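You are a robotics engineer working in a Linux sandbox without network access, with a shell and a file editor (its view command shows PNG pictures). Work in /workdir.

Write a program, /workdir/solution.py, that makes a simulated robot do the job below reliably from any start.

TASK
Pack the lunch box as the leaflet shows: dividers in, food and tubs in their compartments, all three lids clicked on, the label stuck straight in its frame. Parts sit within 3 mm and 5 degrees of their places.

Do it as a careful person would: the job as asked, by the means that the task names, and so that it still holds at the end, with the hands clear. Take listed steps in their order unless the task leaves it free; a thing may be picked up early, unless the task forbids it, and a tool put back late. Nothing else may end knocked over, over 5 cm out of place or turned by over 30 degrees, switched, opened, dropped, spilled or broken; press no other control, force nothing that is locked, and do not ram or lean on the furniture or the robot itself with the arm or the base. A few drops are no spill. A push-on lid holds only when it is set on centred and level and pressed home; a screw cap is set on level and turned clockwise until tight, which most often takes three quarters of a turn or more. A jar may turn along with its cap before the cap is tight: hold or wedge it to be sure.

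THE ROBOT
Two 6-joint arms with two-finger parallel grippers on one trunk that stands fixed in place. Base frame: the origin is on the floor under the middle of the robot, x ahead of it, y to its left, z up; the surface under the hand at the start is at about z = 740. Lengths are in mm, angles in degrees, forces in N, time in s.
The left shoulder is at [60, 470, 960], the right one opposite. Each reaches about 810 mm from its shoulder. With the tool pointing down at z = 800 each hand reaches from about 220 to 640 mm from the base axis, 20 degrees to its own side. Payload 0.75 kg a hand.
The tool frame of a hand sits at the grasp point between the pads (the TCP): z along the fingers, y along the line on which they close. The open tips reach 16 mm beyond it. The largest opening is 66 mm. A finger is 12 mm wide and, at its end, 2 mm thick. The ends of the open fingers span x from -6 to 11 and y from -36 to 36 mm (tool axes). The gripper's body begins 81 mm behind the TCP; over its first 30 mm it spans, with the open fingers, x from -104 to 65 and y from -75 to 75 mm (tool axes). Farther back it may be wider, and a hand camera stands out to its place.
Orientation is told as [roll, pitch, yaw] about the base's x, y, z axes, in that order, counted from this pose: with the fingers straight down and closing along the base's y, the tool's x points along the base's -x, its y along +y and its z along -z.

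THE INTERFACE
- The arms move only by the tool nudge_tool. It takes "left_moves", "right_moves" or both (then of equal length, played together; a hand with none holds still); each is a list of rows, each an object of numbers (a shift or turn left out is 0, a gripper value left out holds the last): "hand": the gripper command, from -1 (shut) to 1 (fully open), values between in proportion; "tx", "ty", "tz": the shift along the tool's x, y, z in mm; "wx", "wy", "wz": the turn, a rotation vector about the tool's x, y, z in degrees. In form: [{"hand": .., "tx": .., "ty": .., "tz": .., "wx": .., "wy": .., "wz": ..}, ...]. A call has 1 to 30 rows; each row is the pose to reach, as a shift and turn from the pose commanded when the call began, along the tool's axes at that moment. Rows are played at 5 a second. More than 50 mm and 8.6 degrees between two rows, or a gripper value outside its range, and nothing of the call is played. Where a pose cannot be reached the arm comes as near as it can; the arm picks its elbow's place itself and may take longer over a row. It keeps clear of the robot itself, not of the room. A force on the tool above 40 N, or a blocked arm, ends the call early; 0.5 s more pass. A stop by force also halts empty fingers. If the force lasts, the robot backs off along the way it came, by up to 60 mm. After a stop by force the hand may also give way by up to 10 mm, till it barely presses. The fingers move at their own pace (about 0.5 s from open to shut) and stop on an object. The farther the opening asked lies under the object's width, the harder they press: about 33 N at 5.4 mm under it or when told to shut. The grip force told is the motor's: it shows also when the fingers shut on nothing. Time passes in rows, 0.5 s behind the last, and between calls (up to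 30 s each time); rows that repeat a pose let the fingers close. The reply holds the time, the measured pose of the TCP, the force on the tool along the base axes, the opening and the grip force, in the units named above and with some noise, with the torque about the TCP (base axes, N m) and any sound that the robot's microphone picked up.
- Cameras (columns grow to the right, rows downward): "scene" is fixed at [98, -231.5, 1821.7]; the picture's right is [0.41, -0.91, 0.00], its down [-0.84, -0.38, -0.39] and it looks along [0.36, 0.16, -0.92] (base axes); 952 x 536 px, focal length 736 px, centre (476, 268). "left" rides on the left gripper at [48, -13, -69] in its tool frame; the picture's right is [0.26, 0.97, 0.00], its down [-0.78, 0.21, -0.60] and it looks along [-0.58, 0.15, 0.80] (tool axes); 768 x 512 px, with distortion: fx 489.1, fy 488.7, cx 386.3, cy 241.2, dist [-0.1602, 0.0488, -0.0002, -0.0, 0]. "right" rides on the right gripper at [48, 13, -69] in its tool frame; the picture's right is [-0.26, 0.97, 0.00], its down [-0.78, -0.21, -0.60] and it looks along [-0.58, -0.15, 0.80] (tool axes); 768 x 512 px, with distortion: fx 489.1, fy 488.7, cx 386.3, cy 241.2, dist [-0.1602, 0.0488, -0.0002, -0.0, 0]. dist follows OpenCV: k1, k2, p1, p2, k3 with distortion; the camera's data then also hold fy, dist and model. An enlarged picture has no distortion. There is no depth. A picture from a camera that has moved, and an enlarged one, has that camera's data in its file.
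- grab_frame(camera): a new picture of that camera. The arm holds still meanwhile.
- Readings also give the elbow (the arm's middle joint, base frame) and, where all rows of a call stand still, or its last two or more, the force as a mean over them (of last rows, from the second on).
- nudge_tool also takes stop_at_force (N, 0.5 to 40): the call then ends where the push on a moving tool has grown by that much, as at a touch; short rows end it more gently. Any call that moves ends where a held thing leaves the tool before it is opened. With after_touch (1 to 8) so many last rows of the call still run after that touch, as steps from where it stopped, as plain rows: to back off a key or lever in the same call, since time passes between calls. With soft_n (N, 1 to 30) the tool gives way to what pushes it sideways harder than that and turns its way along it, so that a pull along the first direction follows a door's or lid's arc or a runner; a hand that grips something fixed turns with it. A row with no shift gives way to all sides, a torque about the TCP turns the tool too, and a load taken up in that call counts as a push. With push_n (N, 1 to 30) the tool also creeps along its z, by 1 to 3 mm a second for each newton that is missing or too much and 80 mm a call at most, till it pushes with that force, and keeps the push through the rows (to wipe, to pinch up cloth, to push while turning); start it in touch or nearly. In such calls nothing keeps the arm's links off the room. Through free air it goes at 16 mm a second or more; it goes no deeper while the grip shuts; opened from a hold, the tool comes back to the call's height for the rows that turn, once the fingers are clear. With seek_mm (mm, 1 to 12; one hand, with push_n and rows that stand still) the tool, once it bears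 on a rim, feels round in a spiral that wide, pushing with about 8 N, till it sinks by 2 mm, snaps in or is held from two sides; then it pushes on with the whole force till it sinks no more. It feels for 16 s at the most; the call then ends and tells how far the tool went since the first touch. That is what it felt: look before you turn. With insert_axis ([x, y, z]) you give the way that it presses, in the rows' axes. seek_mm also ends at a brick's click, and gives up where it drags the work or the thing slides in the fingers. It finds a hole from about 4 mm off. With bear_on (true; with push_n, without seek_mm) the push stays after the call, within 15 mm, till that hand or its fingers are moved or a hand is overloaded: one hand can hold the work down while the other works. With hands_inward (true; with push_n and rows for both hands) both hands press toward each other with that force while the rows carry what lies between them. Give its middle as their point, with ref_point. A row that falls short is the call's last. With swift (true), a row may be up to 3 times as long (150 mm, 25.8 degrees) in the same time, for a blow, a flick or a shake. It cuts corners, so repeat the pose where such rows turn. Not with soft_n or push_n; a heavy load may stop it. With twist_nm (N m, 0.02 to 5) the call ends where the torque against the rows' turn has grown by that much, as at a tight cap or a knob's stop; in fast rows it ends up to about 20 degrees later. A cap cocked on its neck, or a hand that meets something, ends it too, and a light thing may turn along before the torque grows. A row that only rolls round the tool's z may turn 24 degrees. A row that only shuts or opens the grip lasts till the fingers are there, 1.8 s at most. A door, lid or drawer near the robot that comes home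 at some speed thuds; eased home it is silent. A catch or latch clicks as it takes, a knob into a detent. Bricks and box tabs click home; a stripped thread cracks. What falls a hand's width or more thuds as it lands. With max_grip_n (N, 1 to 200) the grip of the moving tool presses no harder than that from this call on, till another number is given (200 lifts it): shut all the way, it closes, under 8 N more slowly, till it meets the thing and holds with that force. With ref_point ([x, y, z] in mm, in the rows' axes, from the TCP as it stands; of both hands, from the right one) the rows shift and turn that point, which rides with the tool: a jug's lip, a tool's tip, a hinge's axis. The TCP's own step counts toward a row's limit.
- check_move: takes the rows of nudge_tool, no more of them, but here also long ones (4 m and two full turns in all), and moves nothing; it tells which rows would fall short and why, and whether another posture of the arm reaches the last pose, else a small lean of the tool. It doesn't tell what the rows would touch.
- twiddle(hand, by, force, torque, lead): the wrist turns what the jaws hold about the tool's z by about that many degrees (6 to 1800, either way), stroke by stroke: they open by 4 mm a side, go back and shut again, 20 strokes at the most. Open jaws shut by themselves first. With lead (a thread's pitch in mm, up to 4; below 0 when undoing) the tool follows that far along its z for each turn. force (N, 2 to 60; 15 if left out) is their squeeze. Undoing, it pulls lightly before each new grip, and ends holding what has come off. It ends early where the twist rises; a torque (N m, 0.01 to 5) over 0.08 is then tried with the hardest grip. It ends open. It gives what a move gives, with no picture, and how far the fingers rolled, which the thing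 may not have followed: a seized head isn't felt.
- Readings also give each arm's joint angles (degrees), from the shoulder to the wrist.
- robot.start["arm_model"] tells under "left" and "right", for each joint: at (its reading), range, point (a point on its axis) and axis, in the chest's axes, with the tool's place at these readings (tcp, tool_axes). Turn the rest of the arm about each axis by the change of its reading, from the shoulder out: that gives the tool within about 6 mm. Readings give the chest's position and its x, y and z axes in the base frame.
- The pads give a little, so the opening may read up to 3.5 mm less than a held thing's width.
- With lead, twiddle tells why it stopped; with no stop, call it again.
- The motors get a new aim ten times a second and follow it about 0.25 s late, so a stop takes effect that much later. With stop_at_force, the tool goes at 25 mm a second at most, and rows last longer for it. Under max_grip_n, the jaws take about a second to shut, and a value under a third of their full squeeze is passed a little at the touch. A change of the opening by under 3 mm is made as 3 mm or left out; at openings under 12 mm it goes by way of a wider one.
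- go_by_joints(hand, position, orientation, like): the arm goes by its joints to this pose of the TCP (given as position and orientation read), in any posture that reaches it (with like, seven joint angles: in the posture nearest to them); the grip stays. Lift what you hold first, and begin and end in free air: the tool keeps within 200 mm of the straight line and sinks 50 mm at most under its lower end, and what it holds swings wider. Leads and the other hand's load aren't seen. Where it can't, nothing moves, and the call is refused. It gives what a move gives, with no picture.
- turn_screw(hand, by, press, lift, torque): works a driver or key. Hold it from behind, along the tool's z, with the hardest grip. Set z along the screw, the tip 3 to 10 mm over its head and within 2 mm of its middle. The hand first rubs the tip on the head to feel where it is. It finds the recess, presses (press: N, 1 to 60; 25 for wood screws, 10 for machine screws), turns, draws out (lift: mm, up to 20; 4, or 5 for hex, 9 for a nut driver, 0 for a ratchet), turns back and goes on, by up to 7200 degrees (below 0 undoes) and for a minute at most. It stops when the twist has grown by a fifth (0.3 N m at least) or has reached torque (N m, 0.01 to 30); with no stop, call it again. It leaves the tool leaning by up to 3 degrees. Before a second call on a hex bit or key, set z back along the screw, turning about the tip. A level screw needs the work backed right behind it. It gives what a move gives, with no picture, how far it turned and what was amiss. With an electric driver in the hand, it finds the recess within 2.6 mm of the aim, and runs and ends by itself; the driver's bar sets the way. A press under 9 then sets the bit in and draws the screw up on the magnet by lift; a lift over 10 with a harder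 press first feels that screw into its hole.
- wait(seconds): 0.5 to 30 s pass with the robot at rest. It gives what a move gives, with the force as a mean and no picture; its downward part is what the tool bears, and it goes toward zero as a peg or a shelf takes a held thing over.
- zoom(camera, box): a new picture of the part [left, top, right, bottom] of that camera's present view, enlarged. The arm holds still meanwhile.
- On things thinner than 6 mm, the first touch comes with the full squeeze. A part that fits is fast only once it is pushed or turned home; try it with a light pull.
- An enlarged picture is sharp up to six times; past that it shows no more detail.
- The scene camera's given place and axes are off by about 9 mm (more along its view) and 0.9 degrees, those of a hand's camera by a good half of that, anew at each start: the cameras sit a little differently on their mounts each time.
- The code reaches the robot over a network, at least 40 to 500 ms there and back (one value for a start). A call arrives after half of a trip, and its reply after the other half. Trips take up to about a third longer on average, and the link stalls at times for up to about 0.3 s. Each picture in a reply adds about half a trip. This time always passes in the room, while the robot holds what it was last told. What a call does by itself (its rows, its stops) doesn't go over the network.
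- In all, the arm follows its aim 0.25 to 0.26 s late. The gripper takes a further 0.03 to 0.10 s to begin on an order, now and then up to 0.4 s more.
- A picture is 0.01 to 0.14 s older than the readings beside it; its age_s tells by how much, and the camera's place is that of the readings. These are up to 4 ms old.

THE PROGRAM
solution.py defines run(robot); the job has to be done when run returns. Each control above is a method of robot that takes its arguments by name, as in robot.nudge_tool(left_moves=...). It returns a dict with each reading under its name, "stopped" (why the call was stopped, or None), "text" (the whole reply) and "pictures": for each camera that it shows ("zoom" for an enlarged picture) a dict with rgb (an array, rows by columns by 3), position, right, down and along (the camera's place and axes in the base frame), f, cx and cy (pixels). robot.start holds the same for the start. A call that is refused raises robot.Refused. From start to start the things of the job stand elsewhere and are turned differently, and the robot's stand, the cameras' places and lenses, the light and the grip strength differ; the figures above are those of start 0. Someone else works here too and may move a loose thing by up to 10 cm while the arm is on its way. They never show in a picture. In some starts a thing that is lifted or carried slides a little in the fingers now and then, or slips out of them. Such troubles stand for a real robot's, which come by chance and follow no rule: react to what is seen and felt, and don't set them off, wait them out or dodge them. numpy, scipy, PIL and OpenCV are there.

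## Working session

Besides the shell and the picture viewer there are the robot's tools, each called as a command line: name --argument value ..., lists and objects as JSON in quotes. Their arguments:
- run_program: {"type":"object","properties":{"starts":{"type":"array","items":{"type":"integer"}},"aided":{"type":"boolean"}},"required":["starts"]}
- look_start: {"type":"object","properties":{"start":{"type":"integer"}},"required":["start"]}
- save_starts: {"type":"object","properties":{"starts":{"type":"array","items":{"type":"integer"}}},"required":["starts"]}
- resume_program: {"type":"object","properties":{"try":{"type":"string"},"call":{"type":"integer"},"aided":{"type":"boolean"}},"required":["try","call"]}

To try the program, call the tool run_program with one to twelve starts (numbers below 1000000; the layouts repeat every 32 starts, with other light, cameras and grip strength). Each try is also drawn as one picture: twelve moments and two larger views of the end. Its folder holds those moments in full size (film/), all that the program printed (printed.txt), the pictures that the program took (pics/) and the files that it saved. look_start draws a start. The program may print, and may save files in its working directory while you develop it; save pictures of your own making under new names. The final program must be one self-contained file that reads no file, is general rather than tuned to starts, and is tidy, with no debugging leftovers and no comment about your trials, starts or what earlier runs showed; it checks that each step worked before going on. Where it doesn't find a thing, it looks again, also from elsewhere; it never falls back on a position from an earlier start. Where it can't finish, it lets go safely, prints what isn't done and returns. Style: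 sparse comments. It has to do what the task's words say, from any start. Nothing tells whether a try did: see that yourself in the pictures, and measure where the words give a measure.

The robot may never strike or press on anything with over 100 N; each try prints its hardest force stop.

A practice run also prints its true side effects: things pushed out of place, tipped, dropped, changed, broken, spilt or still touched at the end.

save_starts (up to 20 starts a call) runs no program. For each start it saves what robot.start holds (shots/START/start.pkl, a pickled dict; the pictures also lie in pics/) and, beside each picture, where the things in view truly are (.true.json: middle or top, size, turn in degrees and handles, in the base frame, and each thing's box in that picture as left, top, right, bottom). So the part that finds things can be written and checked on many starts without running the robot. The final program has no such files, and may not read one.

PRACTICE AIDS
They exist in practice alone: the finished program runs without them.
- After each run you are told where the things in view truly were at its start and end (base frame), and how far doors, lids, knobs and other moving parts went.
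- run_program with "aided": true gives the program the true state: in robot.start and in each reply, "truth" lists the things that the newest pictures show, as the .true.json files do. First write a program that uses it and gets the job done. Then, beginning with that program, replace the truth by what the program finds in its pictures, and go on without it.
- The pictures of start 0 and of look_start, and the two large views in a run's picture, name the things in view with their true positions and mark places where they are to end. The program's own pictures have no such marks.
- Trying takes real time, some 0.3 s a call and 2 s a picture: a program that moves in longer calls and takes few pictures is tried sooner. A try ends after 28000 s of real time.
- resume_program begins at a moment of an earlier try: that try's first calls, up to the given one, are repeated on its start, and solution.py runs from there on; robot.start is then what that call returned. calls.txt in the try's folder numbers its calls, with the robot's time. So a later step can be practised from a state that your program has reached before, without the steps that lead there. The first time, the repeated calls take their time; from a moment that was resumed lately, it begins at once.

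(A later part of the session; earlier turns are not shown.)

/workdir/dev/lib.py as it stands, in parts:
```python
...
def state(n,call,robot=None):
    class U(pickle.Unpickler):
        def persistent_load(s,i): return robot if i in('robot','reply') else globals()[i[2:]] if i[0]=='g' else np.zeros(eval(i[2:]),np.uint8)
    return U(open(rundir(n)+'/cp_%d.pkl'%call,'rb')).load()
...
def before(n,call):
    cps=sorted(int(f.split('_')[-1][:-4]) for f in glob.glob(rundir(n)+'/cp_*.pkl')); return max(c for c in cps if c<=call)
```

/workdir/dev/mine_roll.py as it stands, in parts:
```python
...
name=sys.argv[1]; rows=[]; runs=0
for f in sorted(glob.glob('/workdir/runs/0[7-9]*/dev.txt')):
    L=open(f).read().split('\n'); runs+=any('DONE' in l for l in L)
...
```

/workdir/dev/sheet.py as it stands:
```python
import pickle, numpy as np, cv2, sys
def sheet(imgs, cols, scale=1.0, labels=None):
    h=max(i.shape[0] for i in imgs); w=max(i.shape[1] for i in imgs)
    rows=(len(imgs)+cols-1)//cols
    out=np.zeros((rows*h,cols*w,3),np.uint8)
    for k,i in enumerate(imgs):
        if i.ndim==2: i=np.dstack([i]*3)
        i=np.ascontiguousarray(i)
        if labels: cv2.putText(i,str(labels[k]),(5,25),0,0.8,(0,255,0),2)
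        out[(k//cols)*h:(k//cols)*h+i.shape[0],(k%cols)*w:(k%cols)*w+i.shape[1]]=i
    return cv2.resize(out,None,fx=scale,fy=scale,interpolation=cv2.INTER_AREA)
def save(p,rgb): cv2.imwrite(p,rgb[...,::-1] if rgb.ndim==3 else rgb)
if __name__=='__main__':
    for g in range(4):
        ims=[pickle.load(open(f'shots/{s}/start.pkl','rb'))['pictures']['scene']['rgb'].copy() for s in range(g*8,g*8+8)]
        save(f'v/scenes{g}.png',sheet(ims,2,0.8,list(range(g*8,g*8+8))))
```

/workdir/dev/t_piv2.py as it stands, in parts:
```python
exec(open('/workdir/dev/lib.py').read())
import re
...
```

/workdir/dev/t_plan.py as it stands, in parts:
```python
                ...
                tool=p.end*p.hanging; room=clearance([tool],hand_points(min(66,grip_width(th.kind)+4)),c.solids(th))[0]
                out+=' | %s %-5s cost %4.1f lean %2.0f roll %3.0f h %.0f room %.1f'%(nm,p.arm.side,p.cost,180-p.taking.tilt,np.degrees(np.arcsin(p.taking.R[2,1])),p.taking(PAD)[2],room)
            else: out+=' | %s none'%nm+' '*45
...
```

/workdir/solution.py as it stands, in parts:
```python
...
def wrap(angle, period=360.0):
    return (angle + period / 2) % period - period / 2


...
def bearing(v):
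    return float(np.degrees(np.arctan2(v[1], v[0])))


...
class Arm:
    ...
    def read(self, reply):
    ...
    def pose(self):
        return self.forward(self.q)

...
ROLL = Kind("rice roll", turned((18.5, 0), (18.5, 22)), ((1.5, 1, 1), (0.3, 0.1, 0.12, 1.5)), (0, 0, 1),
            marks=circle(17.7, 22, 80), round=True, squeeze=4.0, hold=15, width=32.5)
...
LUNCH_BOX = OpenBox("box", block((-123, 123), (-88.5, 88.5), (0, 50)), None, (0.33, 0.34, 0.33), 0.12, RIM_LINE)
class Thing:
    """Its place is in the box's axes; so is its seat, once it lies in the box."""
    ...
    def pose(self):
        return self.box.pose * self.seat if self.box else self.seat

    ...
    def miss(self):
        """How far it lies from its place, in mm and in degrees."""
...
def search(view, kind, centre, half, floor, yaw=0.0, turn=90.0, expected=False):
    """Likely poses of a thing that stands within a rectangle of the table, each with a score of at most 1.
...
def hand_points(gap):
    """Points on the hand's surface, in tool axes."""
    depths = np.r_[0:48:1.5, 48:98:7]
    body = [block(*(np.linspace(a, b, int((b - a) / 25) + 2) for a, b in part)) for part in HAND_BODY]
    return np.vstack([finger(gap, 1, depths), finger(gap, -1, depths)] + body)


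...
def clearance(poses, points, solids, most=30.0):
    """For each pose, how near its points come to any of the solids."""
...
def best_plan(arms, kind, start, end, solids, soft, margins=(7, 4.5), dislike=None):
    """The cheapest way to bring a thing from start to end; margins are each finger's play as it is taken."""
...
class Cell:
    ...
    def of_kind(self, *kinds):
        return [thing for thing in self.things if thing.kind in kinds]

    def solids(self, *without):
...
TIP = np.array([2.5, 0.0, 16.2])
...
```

resume_program --try "runs/095_start441" --call 822 --aided true

```text
start 441: the program ran to its end; ended at 1803 s after 4 calls; force stops 0; side effects: none; picture: runs/103_start441/film.png
truly, at the start (base frame, mm): cream lunch box middle [363.0, -167.0, 765.0], turned -86.0 degrees; long divider middle [605.0, -147.0, 766.0], turned -90.0 degrees; short divider middle [535.0, -147.0, 766.0], turned -90.0 degrees; short divider middle [570.0, -147.0, 766.0], turned -90.0 degrees; small croquette middle [344.0, 322.0, 759.0], turned -86.0 degrees; glazed rib middle [351.0, 223.0, 758.0], turned -86.0 degrees; rice roll slice middle [357.0, 128.0, 755.0], turned -86.0 degrees; rice roll slice middle [281.0, 123.0, 755.0], turned -86.0 degrees; chicken bite middle [266.0, 322.0, 758.0], turned -86.0 degrees; chicken bite middle [270.0, 255.0, 758.0], turned -86.0 degrees; chicken bite middle [275.0, 188.0, 758.0], turned -86.0 degrees; radish tub middle [512.0, 168.0, 755.0], turned 120.0 degrees; sauce tub middle [526.0, 297.0, 755.0], turned -53.0 degrees; lunch box label middle [493.0, -463.0, 815.0], turned -56.0 degrees; round tub lid middle [527.0, 24.0, 745.0], turned -175.0 degrees; round tub lid middle [655.0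, 223.0, 745.0], turned 94.0 degrees
truly, at the end (base frame, mm): cream lunch box middle [361.0, -159.0, 765.0], turned -84.0 degrees; long divider middle [361.0, -159.0, 764.0], turned -84.0 degrees; short divider middle [366.0, -199.0, 764.0], turned -174.0 degrees; short divider middle [357.0, -119.0, 764.0], turned 6.0 degrees; small croquette middle [396.0, -74.0, 759.0], turned -85.0 degrees; glazed rib middle [405.0, -153.0, 758.0], turned -83.0 degrees; chicken bite middle [431.0, -253.0, 758.0], turned -142.0 degrees; chicken bite middle [394.0, -238.0, 758.0], turned -126.0 degrees; chicken bite middle [428.0, -214.0, 758.0], turned -92.0 degrees; radish tub middle [318.0, -164.0, 759.0], turned 82.0 degrees; sauce tub middle [326.0, -243.0, 759.0], turned -122.0 degrees; lunch box label middle [362.0, -160.0, 793.0], turned -84.0 degrees; round tub lid middle [318.0, -164.0, 773.0], turned 145.0 degrees; round tub lid middle [326.0, -243.0, 773.0], turned 25.0 degrees; lunch box lid middle [361.0, -159.0, 796.0], turned 96.0 degrees; divider rest middle [569.0, -147.0, 750.0], turned -91.0 degrees
[ 0.61  2.31  0.58 -3.28 -1.36  4.83]
[-3.2 -1.5 -5.6 -0.5  0.5  0.1]
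up [ 332.3 -161.1  841.6] [ 281.  -209.8  908.5] 8.1 [-1.2, 0.3, -5.1] [('h box', [361.0, -159.0, 765.0], -84.0, 0, [740.0, 790.0]), ('label', [362.0, -160.0, 793.0], -84.0, 0, [793.0, 794.0])]
```

```bash
cd /workdir && cp final_092.py solution.py && cat > t_roll.py <<'E'
exec(open('/workdir/dev/lib.py').read())
import re
for f in sorted(glob.glob('/workdir/runs/0[7-9]*/dev.txt')):
    run=f.split('/')[-2]
    if run<'075': continue
    L=open(f).read().split('\n')
    for i,l in enumerate(L):
        m=re.match(r'\[(\d+)\] rice roll (left|right) boxed',l)
        if m and any(' trim [' in x for x in L[i:i+6]) and not any('traced' in x for x in L[i:i+6]):
            call=int(m[1])
            try: c=state(run,before(run,call))
            except Exception as e: print(run,call,'no state',e); continue
            th=[t for t in c.of_kind(ROLL) if t.box][-1]
            for t in c.things:
                for k,v in vars(Thing(LUNCH_BOX)).items():
                    if not hasattr(t,k): setattr(t,k,v)
            th=max([t for t in c.of_kind(ROLL) if t.box],key=lambda t:t.miss()[0])
            goal=c.box.pose*th.place; sol=c.solids(th)
            p=best_plan(c.arms,ROLL,th.pose,goal,sol,c.leaflet,(4,2.5,1))
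            tool=th.pose*p.taking; pts=hand_points(p.gap)
            ydir=c.box.pose.R.T@tool.R[:,1]
            nxt=next((x for x in L[i:i+30] if ' grip [' in x or 'mishap' in x),'')
            lows=[re.search(r'lower (\[[^\]]*\])',x)[1] for x in L[i:i+9] if ' lower [' in x][:2]
            print(run,call,th.place.p[:2],p.arm.side,'gap',p.gap,'tips %.1f'%(p.taking(TIP)[2]),'dir %.0f'%wrap(bearing(ydir),180),'room %.1f'%clearance([tool],pts,sol)[0],[re.sub(' +',' ',x)[:18] for x in lows],'MISS' if 'mishap' in nxt else '')
E
python3 t_roll.py
```

```text
075_start161 709 [-80. -63.] right gap 38.0 tips 12.8 dir 0 room 2.4 ['[ 0.15 -0.03 -1.24', '[-0.3 -0.06 -1.09 '] 
075_start161 1421 [-80. -23.] left gap 38.0 tips 15.3 dir 0 room 1.2 ['[-0.74 -1.12 -1.66', '[-0.3 0.35 -0.77 -'] 
075_start161 1441 [-80. -23.] left gap 38.0 tips 15.3 dir 0 room 1.1 ['[ 0.28 -0.44 0.19 ', '[-0.37 0.68 -1.81 '] 
075_start164 585 [-80. -23.] right gap 38.0 tips 12.8 dir 0 room 2.1 ['[ 0.7 0.32 -0.14 0', '[ 0.24 -0.49 -0.31'] 
075_start164 610 [-80. -23.] right gap 38.0 tips 12.8 dir 0 room 3.5 ['[ 0.82 0.08 -0.67 ', '[ 0.35 0.64 0.04 0'] 
075_start166 475 [-80. -23.] right gap 38.0 tips 12.8 dir 0 room 4.1 ['[-0.15 -0.09 -1.5 ', '[ 0.13 -0.11 -0.25'] 
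075_start167 459 [-80. -63.] left gap 38.0 tips 12.8 dir 0 room 3.6 ['[-0.89 1.04 -1.74 ', '[-1.53 -4.89 5.14 '] MISS
075_start167 469 [-80. -63.] left gap 38.0 tips 12.8 dir 0 room 2.1 ['[ 0.06 -0.57 -0.98', '[-0.6 -0.14 -1.49 '] 
075_start167 527 [-80. -23.] left gap 38.0 tips 12.8 dir 0 room 4.0 ['[ 0.65 -1.07 0.1 -', '[ 0.47 -0.65 0.95 '] 
076_start161 619 [-80. -63.] right gap 38.0 tips 12.8 dir 0 room 3.5 ['[-1.74 0.54 0.22 -', '[-0.11 0.82 -0.42 '] 
076_start170 451 [-80. -63.] left gap 38.0 tips 15.5 dir 0 room 4.1 ['[ 0.94 -0.77 0.19 ', '[ 0.38 0.36 -0.41 '] 
080_start417 477 [-81.  -23.5] right gap 38.0 tips 12.8 dir 0 room 4.4 ['[ 0.95 1.27 0.04 0', '[ 1.61 2.52 5.2 0.'] MISS
090_start334 531 [-81.  -63.5] right gap 41.0 tips 15.8 dir 0 room -0.0 ['[ 0.27 -0.18 0.43 ', '[-0.45 -0.99 -0.24'] 
090_start336 427 [-81.  -63.5] right gap 38.0 tips 15.3 dir 0 room 3.6 ['[-0.55 0.68 -0.13 ', '[ 1.26 1.04 0.36 0'] 
090_start337 439 [-81.  -23.5] right gap 41.0 tips 12.8 dir 0 room 3.4 ['[ 0.7 2.1 0.08 -0.', '[-0.68 -0.04 0.42 '] 
093_start348 461 [-81.  -23.5] right gap 38.0 tips 12.8 dir 0 room 3.6 ['[ 1.38 0.76 0.4 0.', '[ 1.76 -0.27 -1.09'] 
093_start349 460 [-81.  -63.5] right gap 38.0 tips 12.8 dir 0 room 4.2 ['[-0.9 1.05 -0.49 -', '[-0.94 0.41 -0.13 '] 
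093_start350 427 [-81.  -23.5] right gap 41.0 tips 12.8 dir 0 room 3.4 ['[ 0.99 -0.44 -0.39', '[ 0.85 0.06 -0.45 '] 
093_start353 524 [-81.  -63.5] right gap 38.0 tips 12.8 dir 0 room 4.1 ['[-0.58 -0.18 -2.23', '[-1.04 -0.41 0.38 '] 
093_start353 569 [-81.  -23.5] right gap 38.0 tips 15.3 dir 0 room 2.7 ['[ 1.17 1.02 0.86 0', '[-1.5 0.19 -2.09 0'] 
093_start356 427 [-81.  -63.5] right gap 38.0 tips 12.8 dir 0 room 4.5 ['[-1.03 0.6 -0.69 -', '[-0.56 -0.52 -0.69'] 
093_start356 485 [-81.  -23.5] right gap 38.0 tips 12.8 dir 0 room 4.5 ['[ 0.59 1.13 -0.23 ', '[ 0.6 1.43 4.98 0.'] MISS
093_start356 495 [-81.  -23.5] right gap 38.0 tips 12.8 dir 0 room 3.6 ['[ 1.15 1.83 0.59 -', '[ 0.74 1.76 5.27 0'] MISS
093_start356 504 [-81.  -23.5] right gap 38.0 tips 12.8 dir 0 room 3.8 ['[ 0.27 1.06 -0.07 ', '[ 0.5 2.05 5.33 0.'] MISS
```

```bash
cd /workdir && wc -l src/*.py && cat src/70_job.py
```

```text
   295 src/10_core.py
   275 src/20_arm.py
   254 src/30_calib.py
   375 src/40_things.py
   203 src/50_plan.py
   435 src/60_cell.py
   524 src/70_job.py
   366 src/80_lids.py
  2727 total


# ---------------------------------------------------------------- pick and place

SKIRT = 8.5
SLIDING = np.array([3.0, 0.7, 2.0, 0.5, 3.0, 2.0])


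def holds(arm, kind):
    return arm.gap == 0 and arm.width > max(0.5, kind.width - 8)


class Packer(Cell):
    def lookout(self, arm, tool, thing, gap):
        """A pose close above a grasp from which the hand's camera sees the thing."""
        points, solids = hand_points(gap), self.solids()
        lowest, shifts = int(thing.kind.height - thing.kind.hold) + 22, [(14, 0), (0, 0)]
        if thing.kind is BIG_LID:
            lowest, shifts = 80, [(40, 40 * np.sign(tool.inv()(thing.pose.p)[1]))] + shifts
        for height in range(lowest, 130, 6):
            for pose in (tool * Pose([*shift, height / tool.R[2, 2]]) for shift in shifts):
                if clearance([pose], points, solids)[0] > 11 and arm.joints(pose, None, 2, 2) is not None:
                    return pose
        return tool.up(CARRY - TABLE)

    def spot(self, arm, thing):
        """Corrects a loose thing's pose by the hand's camera; for a thing in the box, the arm's."""
        kind, before = thing.kind, thing.pose
        if thing.box and kind is not BIG_LID:
            self.trimmed_glance(arm)
            return
        view = self.glance(arm)
        if isinstance(kind, Divider):
            pose, fitting, visible = fit_pose(kind, thing.pose, [view], LYING * [0, 1, 1, 1, 1, 0.3] + 0.01, 6.0)
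            seen = fitting > 0.6 and visible > 0.06
            thing.put(pose, thing.box)
        elif kind is TUB_LID:
            seen = kind.traced(view, before)
            thing.put(seen or before)
        else:
            seen = self.resight(view, thing, 9, 0)
        if not seen:
            thing.put(before)
            # A thing that the scene camera keeps putting in the same place is there.
            if kind is BIG_LID and thing.tries < 4 or not (thing.last and norm(thing.last.p - before.p) < 3):
                thing.lose()
                raise Mishap("the %s isn't where it was" % kind.name)
        dbg("   spot", before.to(thing.pose)[[0, 1, 5]])

    def hide_others(self, view, thing):
        for solid in walls(self.box.pose, *BOX, 3):
            if (view.pose.p - solid.pose.p) @ unit((solid.pose.p - self.box.pose.p) * [1, 1, 0]) > 0:
                view.hide(solid.corners(), 2)
        for other in self.things:
            if other.box and other is not thing and other.seat.p[2] + other.kind.height > thing.seat.p[2] + 10:
                view.hide(other.pose(other.kind.hull), 1.2 * view.pixels_per_mm(other.pose.p))

    def take(self, thing, plan):
        """Returns the thing's pose in tool axes."""
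        arm, kind = plan.arm, thing.kind
        wide = max(plan.gap, 36 * (kind in (LONG, SHORT)))
        self.travel(arm, self.lookout(arm, thing.pose * plan.taking, thing, wide), gap=wide)
        self.spot(arm, thing)
        if wide > plan.gap:
            arm.set_gap(plan.gap)
        tool = thing.pose * plan.taking
        height = max(kind.height - kind.hold + 12, min(arm.pose.p[2] - tool.p[2], 45))
        above = tool * Pose([0, 0, height / tool.R[2, 2]])
        above = above if arm.joints(above, arm.q, 2, 2) is not None else tool.up(height)
        arm.go(above, speed=70)
        if plan.gap - grip_width(kind) < 12:
            arm.settle(above, 1.0, PAD, 2.5, 1.5)
        self.lower(arm, tool, 14 if thing.box else 45, 4.5 if kind in SMALL or thing.box else 7.5)
        # Rounded food that is gripped too high is squeezed out of the fingers.
        aim, tall = tool.up(-0.8 * (kind.rough > 1.5)), kind.height > 35
        arm.rest(aim, 1.0 if thing.box else 2.2 if tall else 1.5, PAD, 2.5 if tall else 1.5, 1.2, 3)
        width = arm.set_gap(0, kind.squeeze, slack=False)
        dbg("   grip", tool.to(arm.pose), "width %.1f force %.1f" % (width, arm.reply[arm.side + "_finger_force"]))
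        if abs(width - kind.width) > 4.5 or width < 0.8 or arm.pose(PAD)[2] - aim(PAD)[2] > 4.5:
            arm.set_gap(plan.gap)
            raise Mishap("the fingers missed the %s" % kind.name)
        held, ideal = arm.pose.inv() * thing.pose, plan.hanging.inv()
        ideal.p[[0, 2]] += (held(plan.taking(PAD)) - ideal(plan.taking(PAD)))[[0, 2]]
        roll = np.degrees(np.arcsin(plan.taking.R[1, 2]))
        if kind in (LONG, SHORT) and abs(roll) > 12:
            # Leaning fingers swing a divider's foot out and the rack with it, so that is drawn back.
            arm.go(arm.pose.shifted(thing.pose.R[:, 1] * (np.sign(roll) * 9 - roll)), speed=30, free=False)
        return ideal

    def lower(self, arm, goal, step, lag=4.5, speed=45):
        """Goes down in steps, so that whatever is in the way is only touched lightly."""
        way = arm.pose.p - goal.p
        way = way if norm(way[:2]) > 3.5 else UP * way[2]
        count = max(1, int(np.ceil((way[2] - 2) / step)))
        for left in range(count - 1, -1, -1):
            stage = goal.shifted(way * left / count)
            done = arm.go(stage, speed=speed)
            dbg("      lower", stage.to(arm.pose), arm.force)
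            if not done or arm.pose.p[2] - stage.p[2] > lag:
                # This lag says nothing about where the command lies.
                arm.command = arm.sent if done else arm.command
                raise Mishap("the %s hand met something on its way down" % arm.side)

    def withdraw(self, arm):
        """Draws the open fingers back along their own length."""
        back = arm.pose * Pose([0, 0, -26])
        if arm.pose.p[2] < CARRY + 10 and arm.pose.R[2, 2] > -0.995 and arm.joints(back, arm.q, 2, 2) is not None:
            arm.go(back, speed=50)

    def in_hand(self, arm, thing, held, views):
        if thing.kind in (LONG, SHORT):
            held = self.pivoted(arm, thing.kind, thing.grip, views[1]) or held
            shift, fitting, gain = thing.kind.slid(views[0], arm.pose * held, 16)
            dbg("   slid %.1f fit %.2f gain %.2f" % (shift.p[0], fitting, gain))
            return held * shift if fitting > 0.9 and gain > 0.035 and norm(shift.p) > 3 else held
        sigma = SLIDING / thing.kind.rough ** np.array([0, 1, 0.5, 1, 1, 2])
        pose, fitting, visible = fit_pose(thing.kind.boxed, arm.pose * held, views, sigma, 7.0, arm.pose * Pose(PAD))
        dbg("   in hand", held.to(arm.pose.inv() * pose), "fit %.2f vis %.2f" % (fitting, visible), pose.p, "%.1f %.1f" % (pose.yaw, pose.tilt), truth_of("", pose.p))
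        return arm.pose.inv() * pose if fitting > 0.35 and visible > 0.15 else held

    def pivoted(self, arm, kind, held, view):
        """Seen nearly edge-on, a divider shows no more than how far it has turned and sunk between the pads."""
        def slipped(angle, drop):
            return Pose(PAD, ry(angle)) * Pose(-PAD) * held * Pose(-drop * UP)

        def slip(pose):
            seen = arm.pose.inv() * pose
            return np.array([held.to(seen)[4], seen.inv()(PAD)[2] - held.inv()(PAD)[2]])

        sigma = [1.5, 0.2, 8, 0.15, 8, 0.15]
        fits = [fit_pose(kind.gripped, arm.pose * slipped(angle, drop), [view], sigma, 3.0, arm.pose * Pose(PAD))
                for drop in (0, 9) for angle in sorted(range(-28, 29, 7), key=abs)]
        pose, fitting, visible = max(fits, key=lambda fit: fit[1] * fit[2] - 0.0003 * np.abs(slip(fit[0])).sum())
        angle, drop = slip(pose)
        dbg("   pivoted %.1f drop %.1f fit %.2f vis %.2f" % (angle, drop, fitting, visible), truth_of("", pose.p))
        return slipped(angle * (abs(angle) > 2.5), drop * (drop > 4.5)) if fitting > 0.25 and visible > 0.04 else None

    def tool_for(self, kind, goal, held, plan):
        """The tool's pose that brings the held thing to its goal; round and soft things aren't set level anew."""
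        tool = goal * held.inv()
        if kind.round or kind.rough > 1:
            R = (goal * plan.hanging).R
            R = R if kind.round else rz(goal.yaw - Pose(R=R @ held.R).yaw) @ R
            middle = UP * kind.height / 2
            # Let go from leaning fingers, a thing slides a little down the lower one.
            tool = Pose(goal(middle) - R @ held(middle) - 2.4 * R[2, 1] * R[:, 1] * [1, 1, 0], R)
        return tool

    def carry(self, thing, plan, held, seat):
        """Brings a gripped thing above its seat in the box, or else its spot on the table. Returns goal and held."""
        arm, kind = plan.arm, thing.kind
        goal = self.box.pose * seat if seat else plan.end
        tool = self.tool_for(kind, goal, held, plan)
        change = arm.pose.to(tool)
        if seat and norm(change[:3]) < 15 and norm(change[3:]) < 14 and kind not in (LONG, SHORT, TUB_LID, BIG_LID):
            arm.go(arm.pose.up(3), tool.up(3), speed=20)
            return goal, held
        # Long things hang far down once they turn in the fingers.
        level, look = (CARRY + 30, CARRY + 22) if kind in (LONG, SHORT, BIG_LID) else (CARRY + 10, CARRY)
        while look > CARRY and arm.joints(tool.up(look - goal.p[2]), None, 6, 2) is None:
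            look -= 2
        above = tool.up(look - goal.p[2] if seat else 25)
        self.travel(arm, above, thing, held, level=level)
        if not holds(arm, kind):
            raise Mishap("the %s slipped out" % kind.name)
        if not seat:
            return goal, held
        views = [self.box_view()]
        # Under the big lid the rim shows too poorly for more than a check.
        if not self.resight_box(views[0], 12, 4, 0.55 if kind is BIG_LID else 0.78):
            self.track_box()
        if norm((self.box.pose * seat).p - goal.p) > 12:
            raise Mishap("the box has moved")
        if norm(arm.pose.p - above.p) > 40:
            self.travel(arm, above, thing, held, level=level)
            views = [self.box_view()]
        if kind is BIG_LID:
            views.append(self.glance(arm))
        elif kind in (LONG, SHORT):
            views.append(self.trimmed_glance(arm, (arm.pose * held)(kind.hull)))
        else:
            views = [self.trimmed_glance(arm, (arm.pose * held)(kind.hull))]
            for other in self.things:
                if other.box and kind.marks is None:
                    views[0].hide(other.pose(other.kind.hull))
        return self.box.pose * seat, self.in_hand(arm, thing, held, views)

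    def set_down(self, thing, plan, goal, held, boxed):
        arm, kind = plan.arm, thing.kind
        tool = self.tool_for(kind, goal, held, plan)
        middle = held(UP * kind.height / 2)
        if kind is BIG_LID and boxed:
            self.hook_on(arm, goal, held)
            arm.set_gap(24)
            return thing.put(goal, self.box)
        if kind in (LONG, SHORT):
            seat = self.box.pose.inv() * goal
            self.slot_in(arm, thing, seat, held)
            goal = self.box.pose * seat
            arm.relax()
        elif boxed and kind is TUB_LID:
            arm.go(tool.up(9), speed=50)
            arm.settle(tool.up(9), 0.5, middle, 1.2, 1.0)
        elif boxed and arm.pose.p[2] > tool.p[2] + 15:
            entry = tool.up(TABLE + BOX[2] + 3 - goal.p[2])
            arm.go(entry, speed=50)
            arm.settle(entry, 1.2, middle, 2.0, 1.2)
        if kind not in (LONG, SHORT):
            self.lower(arm, tool.up(1.5), 16 if boxed else 30)
            arm.rest(tool.up(1.5), 0.7 if boxed else 2.5, middle, 1.2, 1.2, 6)
        dbg("   release", tool.to(arm.pose), arm.force)
        if not holds(arm, kind):
            raise Mishap("the %s slipped out" % kind.name)
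        gap = self.room_to_open(arm, thing, goal.p[2] if kind is not TUB_LID else TABLE)
        if arm.set_gap(gap, slack=False) < gap - 1.5:
            # Fingers that are wedged between the walls would drag the box along.
            arm.set_gap(arm.width)
        self.withdraw(arm)
        thing.put(goal, self.box if boxed else None)

    def slot_in(self, arm, thing, seat, held):
        """Dips one end of a divider between its guides, sets it against that wall, and then lets the other end in."""
        half, home = thing.kind.half[0], FLOOR - BOX[2]

        def tool(end, shift, first, second):
            slope = np.degrees(np.arcsin((second - first) / (2 * half)))
            dipped = Pose([end * shift, 0, (first + second) / 2 - home], ry(end * slope))
            return self.box.pose * seat * dipped * held.inv()

        def spare(end):
            q = arm.joints(tool(end, 5, -10, 9), arm.q, 0.5, 0.0)
            return -np.inf if q is None else min(np.abs(q - arm.limits.T).min(), abs(q[4]))

        def centre(which, first, second):
            arm.settle(tool(end, 0.3, first, second), 1.4, held([which * half, 0, 0]), 2.5, 0.7, 1)
            dbg("      centre", end, tool(end, 0.3, first, second).to(arm.pose), arm.force)

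        def push(shift, first, second):
            """Returns whether the box gave way. It turns as it does, so the aim follows it."""
            nonlocal held
            tip, before = np.array([end * half, 0, 8]), self.box.pose * seat
            arm.go(tool(end, shift, first, second), speed=20, free=False)
            dbg("      slot", end, tool(end, shift, first, second).to(arm.pose), arm.force)
            seen = self.resight_box(self.box_view(), 12, 4)
            held = held * Pose([tip[0] - ((self.box.pose * seat).inv() * arm.pose * held)(tip)[0], 0, 0])
            dbg("      drag", seen, (before.inv() * self.box.pose * seat)(tip) - tip, "%.2f" % (before.inv() * self.box.pose * seat).yaw)
            return not seen or end * ((before.inv() * self.box.pose * seat)(tip) - tip)[0] > 0.9

        # Each try drags the box a little, so the ends take turns where the arm allows.
        end = max((1, -1), key=spare)
        end, thing.dips = -end if thing.dips % 2 and spare(-end) > 8 else end, thing.dips + 1
        arm.go(tool(end, -5, 7, 26), speed=50)
        arm.settle(tool(end, -5, 7, 26), 1.2, held([end * half, 0, 0]), 2.0, 0.5, 6)
        arm.go(tool(end, -5, -3, 16), speed=20, free=False)
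        if not any(push(shift, -8, 10) for shift in (3.5, 3, 3, 3, 3)):
            raise Mishap("the %s doesn't meet the wall" % thing.kind.name)
        centre(end, -8, 10)
        push(2, -12, -3.5)
        arm.go(tool(end, 0.8, -12, -3.5), tool(end, 0.5, -12, -8.5), speed=15, free=False)
        centre(-end, -12, -8.5)
        seated = tool(end, 0, home, home)
        try:
            self.lower(arm, tool(end, 0.3, -16, -16), 15, 5.5, 20)
            self.lower(arm, seated, 8, 6)
        except Mishap:
            held = self.pivoted(arm, thing.kind, held, self.glance(arm)) or held
            # Stopped level and nearly down, it is home and only hangs lower in the fingers than it seems to.
            stopped = (self.box.pose * seat).inv() * arm.pose * held
            dbg("      stopped", stopped.p, stopped.tilt)
            if stopped.p[2] > 11 or stopped.tilt > 4.5:
                # Caught at one end, it turns and wedges, and would lift the box unless it is set level first.
                arm.go(tool(end, 0, -6, -6), speed=15, free=False)
                raise
        arm.go(seated.up(max(-5, arm.pose.p[2] - seated.p[2] - 6)), speed=20, free=False)

    def hook_on(self, arm, goal, held):
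        """Hangs one corner of the big lid over the box, draws it against the walls and then lets the rest down."""
        far = -np.sign(held.inv().p[0])
        side = -np.sign(goal.inv()(arm.shoulder)[1])
        outward = np.array([far, side, 0.0])
        corner = outward * BOX + UP * SKIRT

        def tool(shift, height, lean):
            lid = goal * Pose(corner + shift * outward + height * UP, rot(lean * np.array([-5 * side, 3.5 * far, 0])))
            return lid * Pose(-corner) * held.inv()

        arm.go(tool(3, SKIRT + 5, 1), speed=40)
        arm.settle(tool(3, SKIRT + 5, 1), 1.2, held(corner), 1.5, 0.6)
        for stage in (tool(3, 1.5, 1), tool(-2.5, 1.5, 1), tool(-2.5, 0.5, 0.4), tool(-2, -1.5, 0)):
            arm.go(stage, speed=14, free=False)
            dbg("      hook", stage.to(arm.pose), arm.force, truth_of("cream"))

    def room_to_open(self, arm, thing, floor):
        """The opening that leaves the fingers about as far from other things as from the one they let go."""
        solids = self.solids(thing) + [Solid(standing(0, 0, 0), 2000, 2000, floor - 1)]
        for play in (9, 7, 5.5, 4.5, 3.5):
            gap = min(OPENING, arm.width + 2 * play)
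            if clearance([arm.pose], hand_points(round(gap)), solids)[0] > play / 2 - 1:
                break
        return gap

    def free_room(self):
        """Points of the table and the tray, and how far each is from anything that isn't a known loose thing."""
        centre, half = (440, 50), (250, 370)
        view = self.scene(centre, half)
        top, seen, grid = view.flat(view.rgb, centre, half, TABLE, 2.0)
        level = top.mean(2) + 1
        plain = seen & (np.ptp(top, axis=2) < 0.14 * level) & (np.abs(np.log(level / cv2.medianBlur(level, 5))) < 0.05)
        plain &= np.abs(np.log(level / view.brightness)) < 0.35
        for thing in self.things:
            if thing.pose and thing.kind in SMALL:
                plain |= solid_of(thing.kind, thing.pose).distance(grid + 15 * UP) < 22
        plain[:3] = plain[-3:] = plain[:, :3] = plain[:, -3:] = False
        room = 2.0 * cv2.distanceTransform(cv2.medianBlur(plain.view(np.uint8), 3), cv2.DIST_L2, 5)
        return grid, np.minimum(room, solid_of(LUNCH_BOX, self.box.pose).distance(grid + 15 * UP))

    def relay(self, thing, goal, solids, ground, aside):
        """The cost of going by way of a free spot, and the plan to that spot."""
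        kind, (grid, room), best = thing.kind, ground, (np.inf, None)
        for solid in solids:
            room = np.minimum(room, solid.distance(grid + 8 * UP))
        reach = np.array([np.linalg.norm((grid - arm.shoulder)[..., :2], axis=-1) for arm in self.arms])
        distances = [norm((thing.pose.p - arm.shoulder)[:2]) for arm in self.arms]
        # The best spots are in easy reach of both hands; a far thing may first have to be drawn nearer to one.
        wishes = [(np.abs(reach.max(0) - 560), False)] * 6
        if min(distances) > 640 or aside:
            wishes += [(np.abs(reach[np.argmin(distances)] - 580), True)] * 4
        barred = (room < kind.half[1] + 7) | (np.linalg.norm(grid - thing.pose.p, axis=-1) < 100 * aside)
        cramped = 3 * np.maximum(kind.half[0] + 30 - room, 0) + 1e4 * barred
        for unease, roundabout in wishes:
            index = np.unravel_index((unease + cramped).argmin(), room.shape)
            if cramped[index] >= 1e4 or best[0] < 8:
                break
            for yaw in (0,) if kind.round else range(0, 180, 30):
                spot = standing(*grid[index][:2], self.floor_at(grid[index]), yaw)
                if Solid(spot, *kind.half, 10, kind.corner).distance(grid[room < 1] + 5 * UP).min(initial=9) < 6:
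                    continue
                second = best_plan(self.arms, kind, spot, goal, solids, self.leaflet, dislike=thing.dislike)
                rest = second.cost if second else 14 if roundabout and (aside or unease[index] < 40) else np.inf
                first = rest < best[0] and best_plan(self.arms, kind, thing.pose, spot, solids, self.leaflet)
                if first and first.cost + rest < best[0]:
                    best = (first.cost + rest, first)
            cramped[np.linalg.norm(grid - grid[index], axis=-1) < 30] = 2e4
        return best

    def choose(self, thing, aside, ground, without=None):
        """The plan for a thing's next move, what it costs with what must follow, and whether it ends in the box."""
        kind, goal, solids = thing.kind, self.box.pose * thing.place, self.solids(thing, without)
        frame = self.box.pose.up(55)(BIG_LID.marks[0, ::12])
        margins = (4, 2.5, 1) if thing.box and kind is not BIG_LID else (7, 4.5)
        dislike = (lambda arm, q: 10 * self.covering(arm, q, frame)) if kind is BIG_LID else thing.dislike
        plan = not aside and best_plan(self.arms, kind, thing.pose, goal, solids, self.leaflet, margins, dislike)
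        cost = plan.cost if plan else np.inf
        if kind in SMALL and (not plan or cost > 12 and not thing.box):
            detour, first = self.relay(thing, goal, solids, ground(), aside)
            if detour + 6 < cost:
                return first, detour, False
        return plan, cost, True

    def in_the_way(self, thing, ground, most):
        """A neighbour, or something between the hands, without which a thing could be moved for less than most."""
        def distance(other):
            return min(norm(other.pose.p - thing.pose.p),
                       50 + norm(other.pose.p[:2] - [440, 0]) + 100 * bool(other.box))

        others = [other for other in self.things if other is not thing and other.pose and other.kind in SMALL]
        options = [(self.choose(thing, False, ground, other)[1], k, other)
                   for k, other in enumerate(sorted(others, key=distance)[:4])]
        return next((other for cost, _, other in sorted(options)
                     if cost < most and self.choose(other, True, ground)[0]), None)

    def loosen(self, thing):
        """Takes a thing to lie a little off the walls that it leans on; the fingers push it there as they go down."""
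        poses = [thing.pose.shifted(2.5 * heading(angle)) for angle in range(0, 360, 30)]
        solids = self.solids(*self.of_kind(*SMALL))
        thing.put(poses[elbow_room(thing.kind, poses, solids).argmax()], self.box)

    def move(self, thing, aside=False):
        """One pick and place toward the thing's place, or to a spot aside. Returns whether it went to its place."""
        kind, ground = thing.kind, functools.lru_cache(self.free_room)
        if self.tumbled(thing):
            solids = self.solids(thing)
            plan = not thing.box and rolling_plan(self.arms, kind, thing.pose, thing.foot, solids, self.leaflet)
            dbg("ROLL", plan and (plan.cost, plan.arm.side, 180 - plan.taking.tilt, 180 - plan.hanging.tilt))
            if plan:
                return self.follow(thing, plan, False)
            aside = True
        plan, cost, boxed = self.choose(thing, aside, ground)
        for _ in range(2):
            if cost > 20 and thing.box and thing.falls and kind in FOOD:
                self.loosen(thing)
                plan, cost, boxed = self.choose(thing, aside, ground)
        hindered = cost > 30 and not aside or not plan and thing.foot is not None
        neighbour = hindered and self.in_the_way(thing, ground, cost - 14)
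        if neighbour:
            self.fetch(neighbour, aside=True)
            return False
        if not plan:
            raise Stuck("the %s can't be brought to its place" % kind.name)
        dbg(thing.kind.name, plan.arm.side, "boxed" if boxed else "relay", "cost %.1f lean %.0f" % (plan.cost, 180 - plan.taking.tilt), plan.end.p, plan.arm.joints(thing.pose * plan.taking), plan.arm.joints(plan.end * plan.hanging))
        return self.follow(thing, plan, boxed)

    def follow(self, thing, plan, boxed):
        boxed = self.deliver(thing, plan, self.take(thing, plan), boxed)
        self.park(plan.arm)
        return boxed

    def tumbled(self, thing):
        """Whether a bite that has fallen lies the wrong way up."""
        if thing.falls and thing.kind is BITE:
            view = self.scene(thing.pose.p, 30)
            self.hide_others(view, thing)
            thing.foot = BITE.foot(view, thing.pose)
            dbg("LOOK", thing.pose.p, truth_of("bite", thing.pose.p), thing.foot)
        return thing.foot is not None

    def deliver(self, thing, plan, held, boxed):
        """Carries a gripped thing to the end of its plan; if it won't go there, back to where it came from."""
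        arm, kind, seat = plan.arm, thing.kind, self.box.pose.inv() * plan.end if boxed else None
        origin, back, thing.grip = (thing.pose, thing.box and thing.seat), False, held
        thing.lose()
        for attempt in range(8):
            try:
                goal, held = self.carry(thing, plan, held, seat)
                self.set_down(thing, plan, goal, held, bool(seat))
                return boxed and not back
            except Mishap as mishap:
                if not holds(arm, kind):
                    thing.falls += 1
                    thing.lose((arm.pose * held).p)
                    if seat and norm((self.box.pose * seat).p - thing.last.p) < 25 and kind not in (LONG, SHORT):
                        thing.put(self.box.pose * seat, self.box)
                    raise Mishap("the %s slipped out" % kind.name) from mishap
                mishap.report()
                if (attempt > 2 or isinstance(mishap, OutOfReach)) and kind not in (LONG, SHORT):
                    thing.balks += [(arm, arm.q)] * (boxed and not back)
                    (plan.end, seat), back = origin, True
        raise Failed("the %s doesn't go into its place" % kind.name)

    def fetch(self, thing, aside=False):
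        """Goes on until a thing has been set down at its place, or aside."""
        spotted = False
        while True:
            checkpoint(self)
            thing.tries += 1
            if thing.tries > 22:
                raise Failed("the %s isn't in its place" % thing.kind.name)
            try:
                if not thing.pose:
                    self.update(thing)
                if not thing.box and not spotted:
                    self.update(thing)
                spotted = False
                if self.move(thing, aside) or aside and not thing.box:
                    return
            except Mishap as mishap:
                mishap.report()
                spotted = isinstance(mishap, OutOfReach)
                self.regroup(thing)
                if not aside and thing.miss()[0] < 2.3 and thing.miss()[1] < 4:
                    return

    def regroup(self, thing):
        """Takes the hands away after a mishap with a thing and looks at how all stands."""
        for arm in self.arms:
            if arm.gap:
                self.withdraw(arm)
            self.park(arm)
        perched = thing.box and thing.kind in FOOD and thing.seat.p[2] > FLOOR + 1
        if perched or thing.pose and not thing.box and thing.tries % 3 == 0:
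            thing.lose()
        if not thing.pose and thing.falls:
            self.track_box()
            self.update(thing)
        self.inspect()

    def inspect(self):
        """Measures where the things in the box lie."""
        view = self.inside_view()
        blocked = view.hidden.copy()
        for thing in self.things:
            view.hidden = blocked.copy()
            if thing.slotted:
                self.resight_divider(view, thing)
            elif thing.box:
                self.hide_others(view, thing)
                seen = self.resight(view, thing, 8, 2 if thing.kind.half[0] > 50 else 12)
                dbg("   lies", thing.kind.name, seen, thing.place.to(thing.seat)[[0, 1]], "%.1f" % wrap(thing.seat.yaw - thing.place.yaw, 180), true_seat(thing))
                if not seen and thing.shown(view) > 0.4:
                    thing.lose()
                else:
                    self.tumbled(thing)

    def resight_divider(self, view, thing):
        """The one that went in last may stand with an end beside its guides."""
        newest = thing is [other for other in self.things if other.box][-1]
        for first, second in itertools.product((0, 7.5, -7.5) if newest else (0,), repeat=2):
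            guess = standing(0, (first + second) / 2, 0, np.degrees((second - first) / (2 * thing.kind.half[0])))
            pose, fitting, _ = fit_pose(thing.kind, self.box.pose * thing.place * guess, [view],
                                        [0.01, 0.6, 0.02, 0.02, 0.02, 0.3 if first or second else 0.09], 1.5)
            dbg("   lies", thing.kind.name, "%.2f" % fitting, first, second, (self.box.pose * thing.place).to(pose)[[0, 1]], true_seat(thing))
            if fitting > 0.7:
                return thing.put(pose, self.box)

    def pack(self, things):
        """Moves the things in their order until all lie in their places."""
        while True:
            amiss = [thing for thing in things if max(thing.miss()[0], 0.62 * thing.miss()[1]) > thing.limit]
            for thing in things:
                thing.limit = thing.limit if thing in amiss else max(thing.limit, 2.3)
            if not amiss:
                return
            thing, middle_bite = amiss[0], self.of_kind(BITE)[-1]
            thing.placings += bool(thing.box)
            thing.limit = 1.7 + 0.25 * thing.placings
            try:
                if thing.kind is BITE and thing is not middle_bite and middle_bite.box:
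                    self.fetch(middle_bite, aside=True)
                self.fetch(thing)
            except Stuck:
                if thing.miss()[0] > 10 or thing.miss()[1] > 16:
                    raise
                thing.limit = 10
            self.inspect()
```

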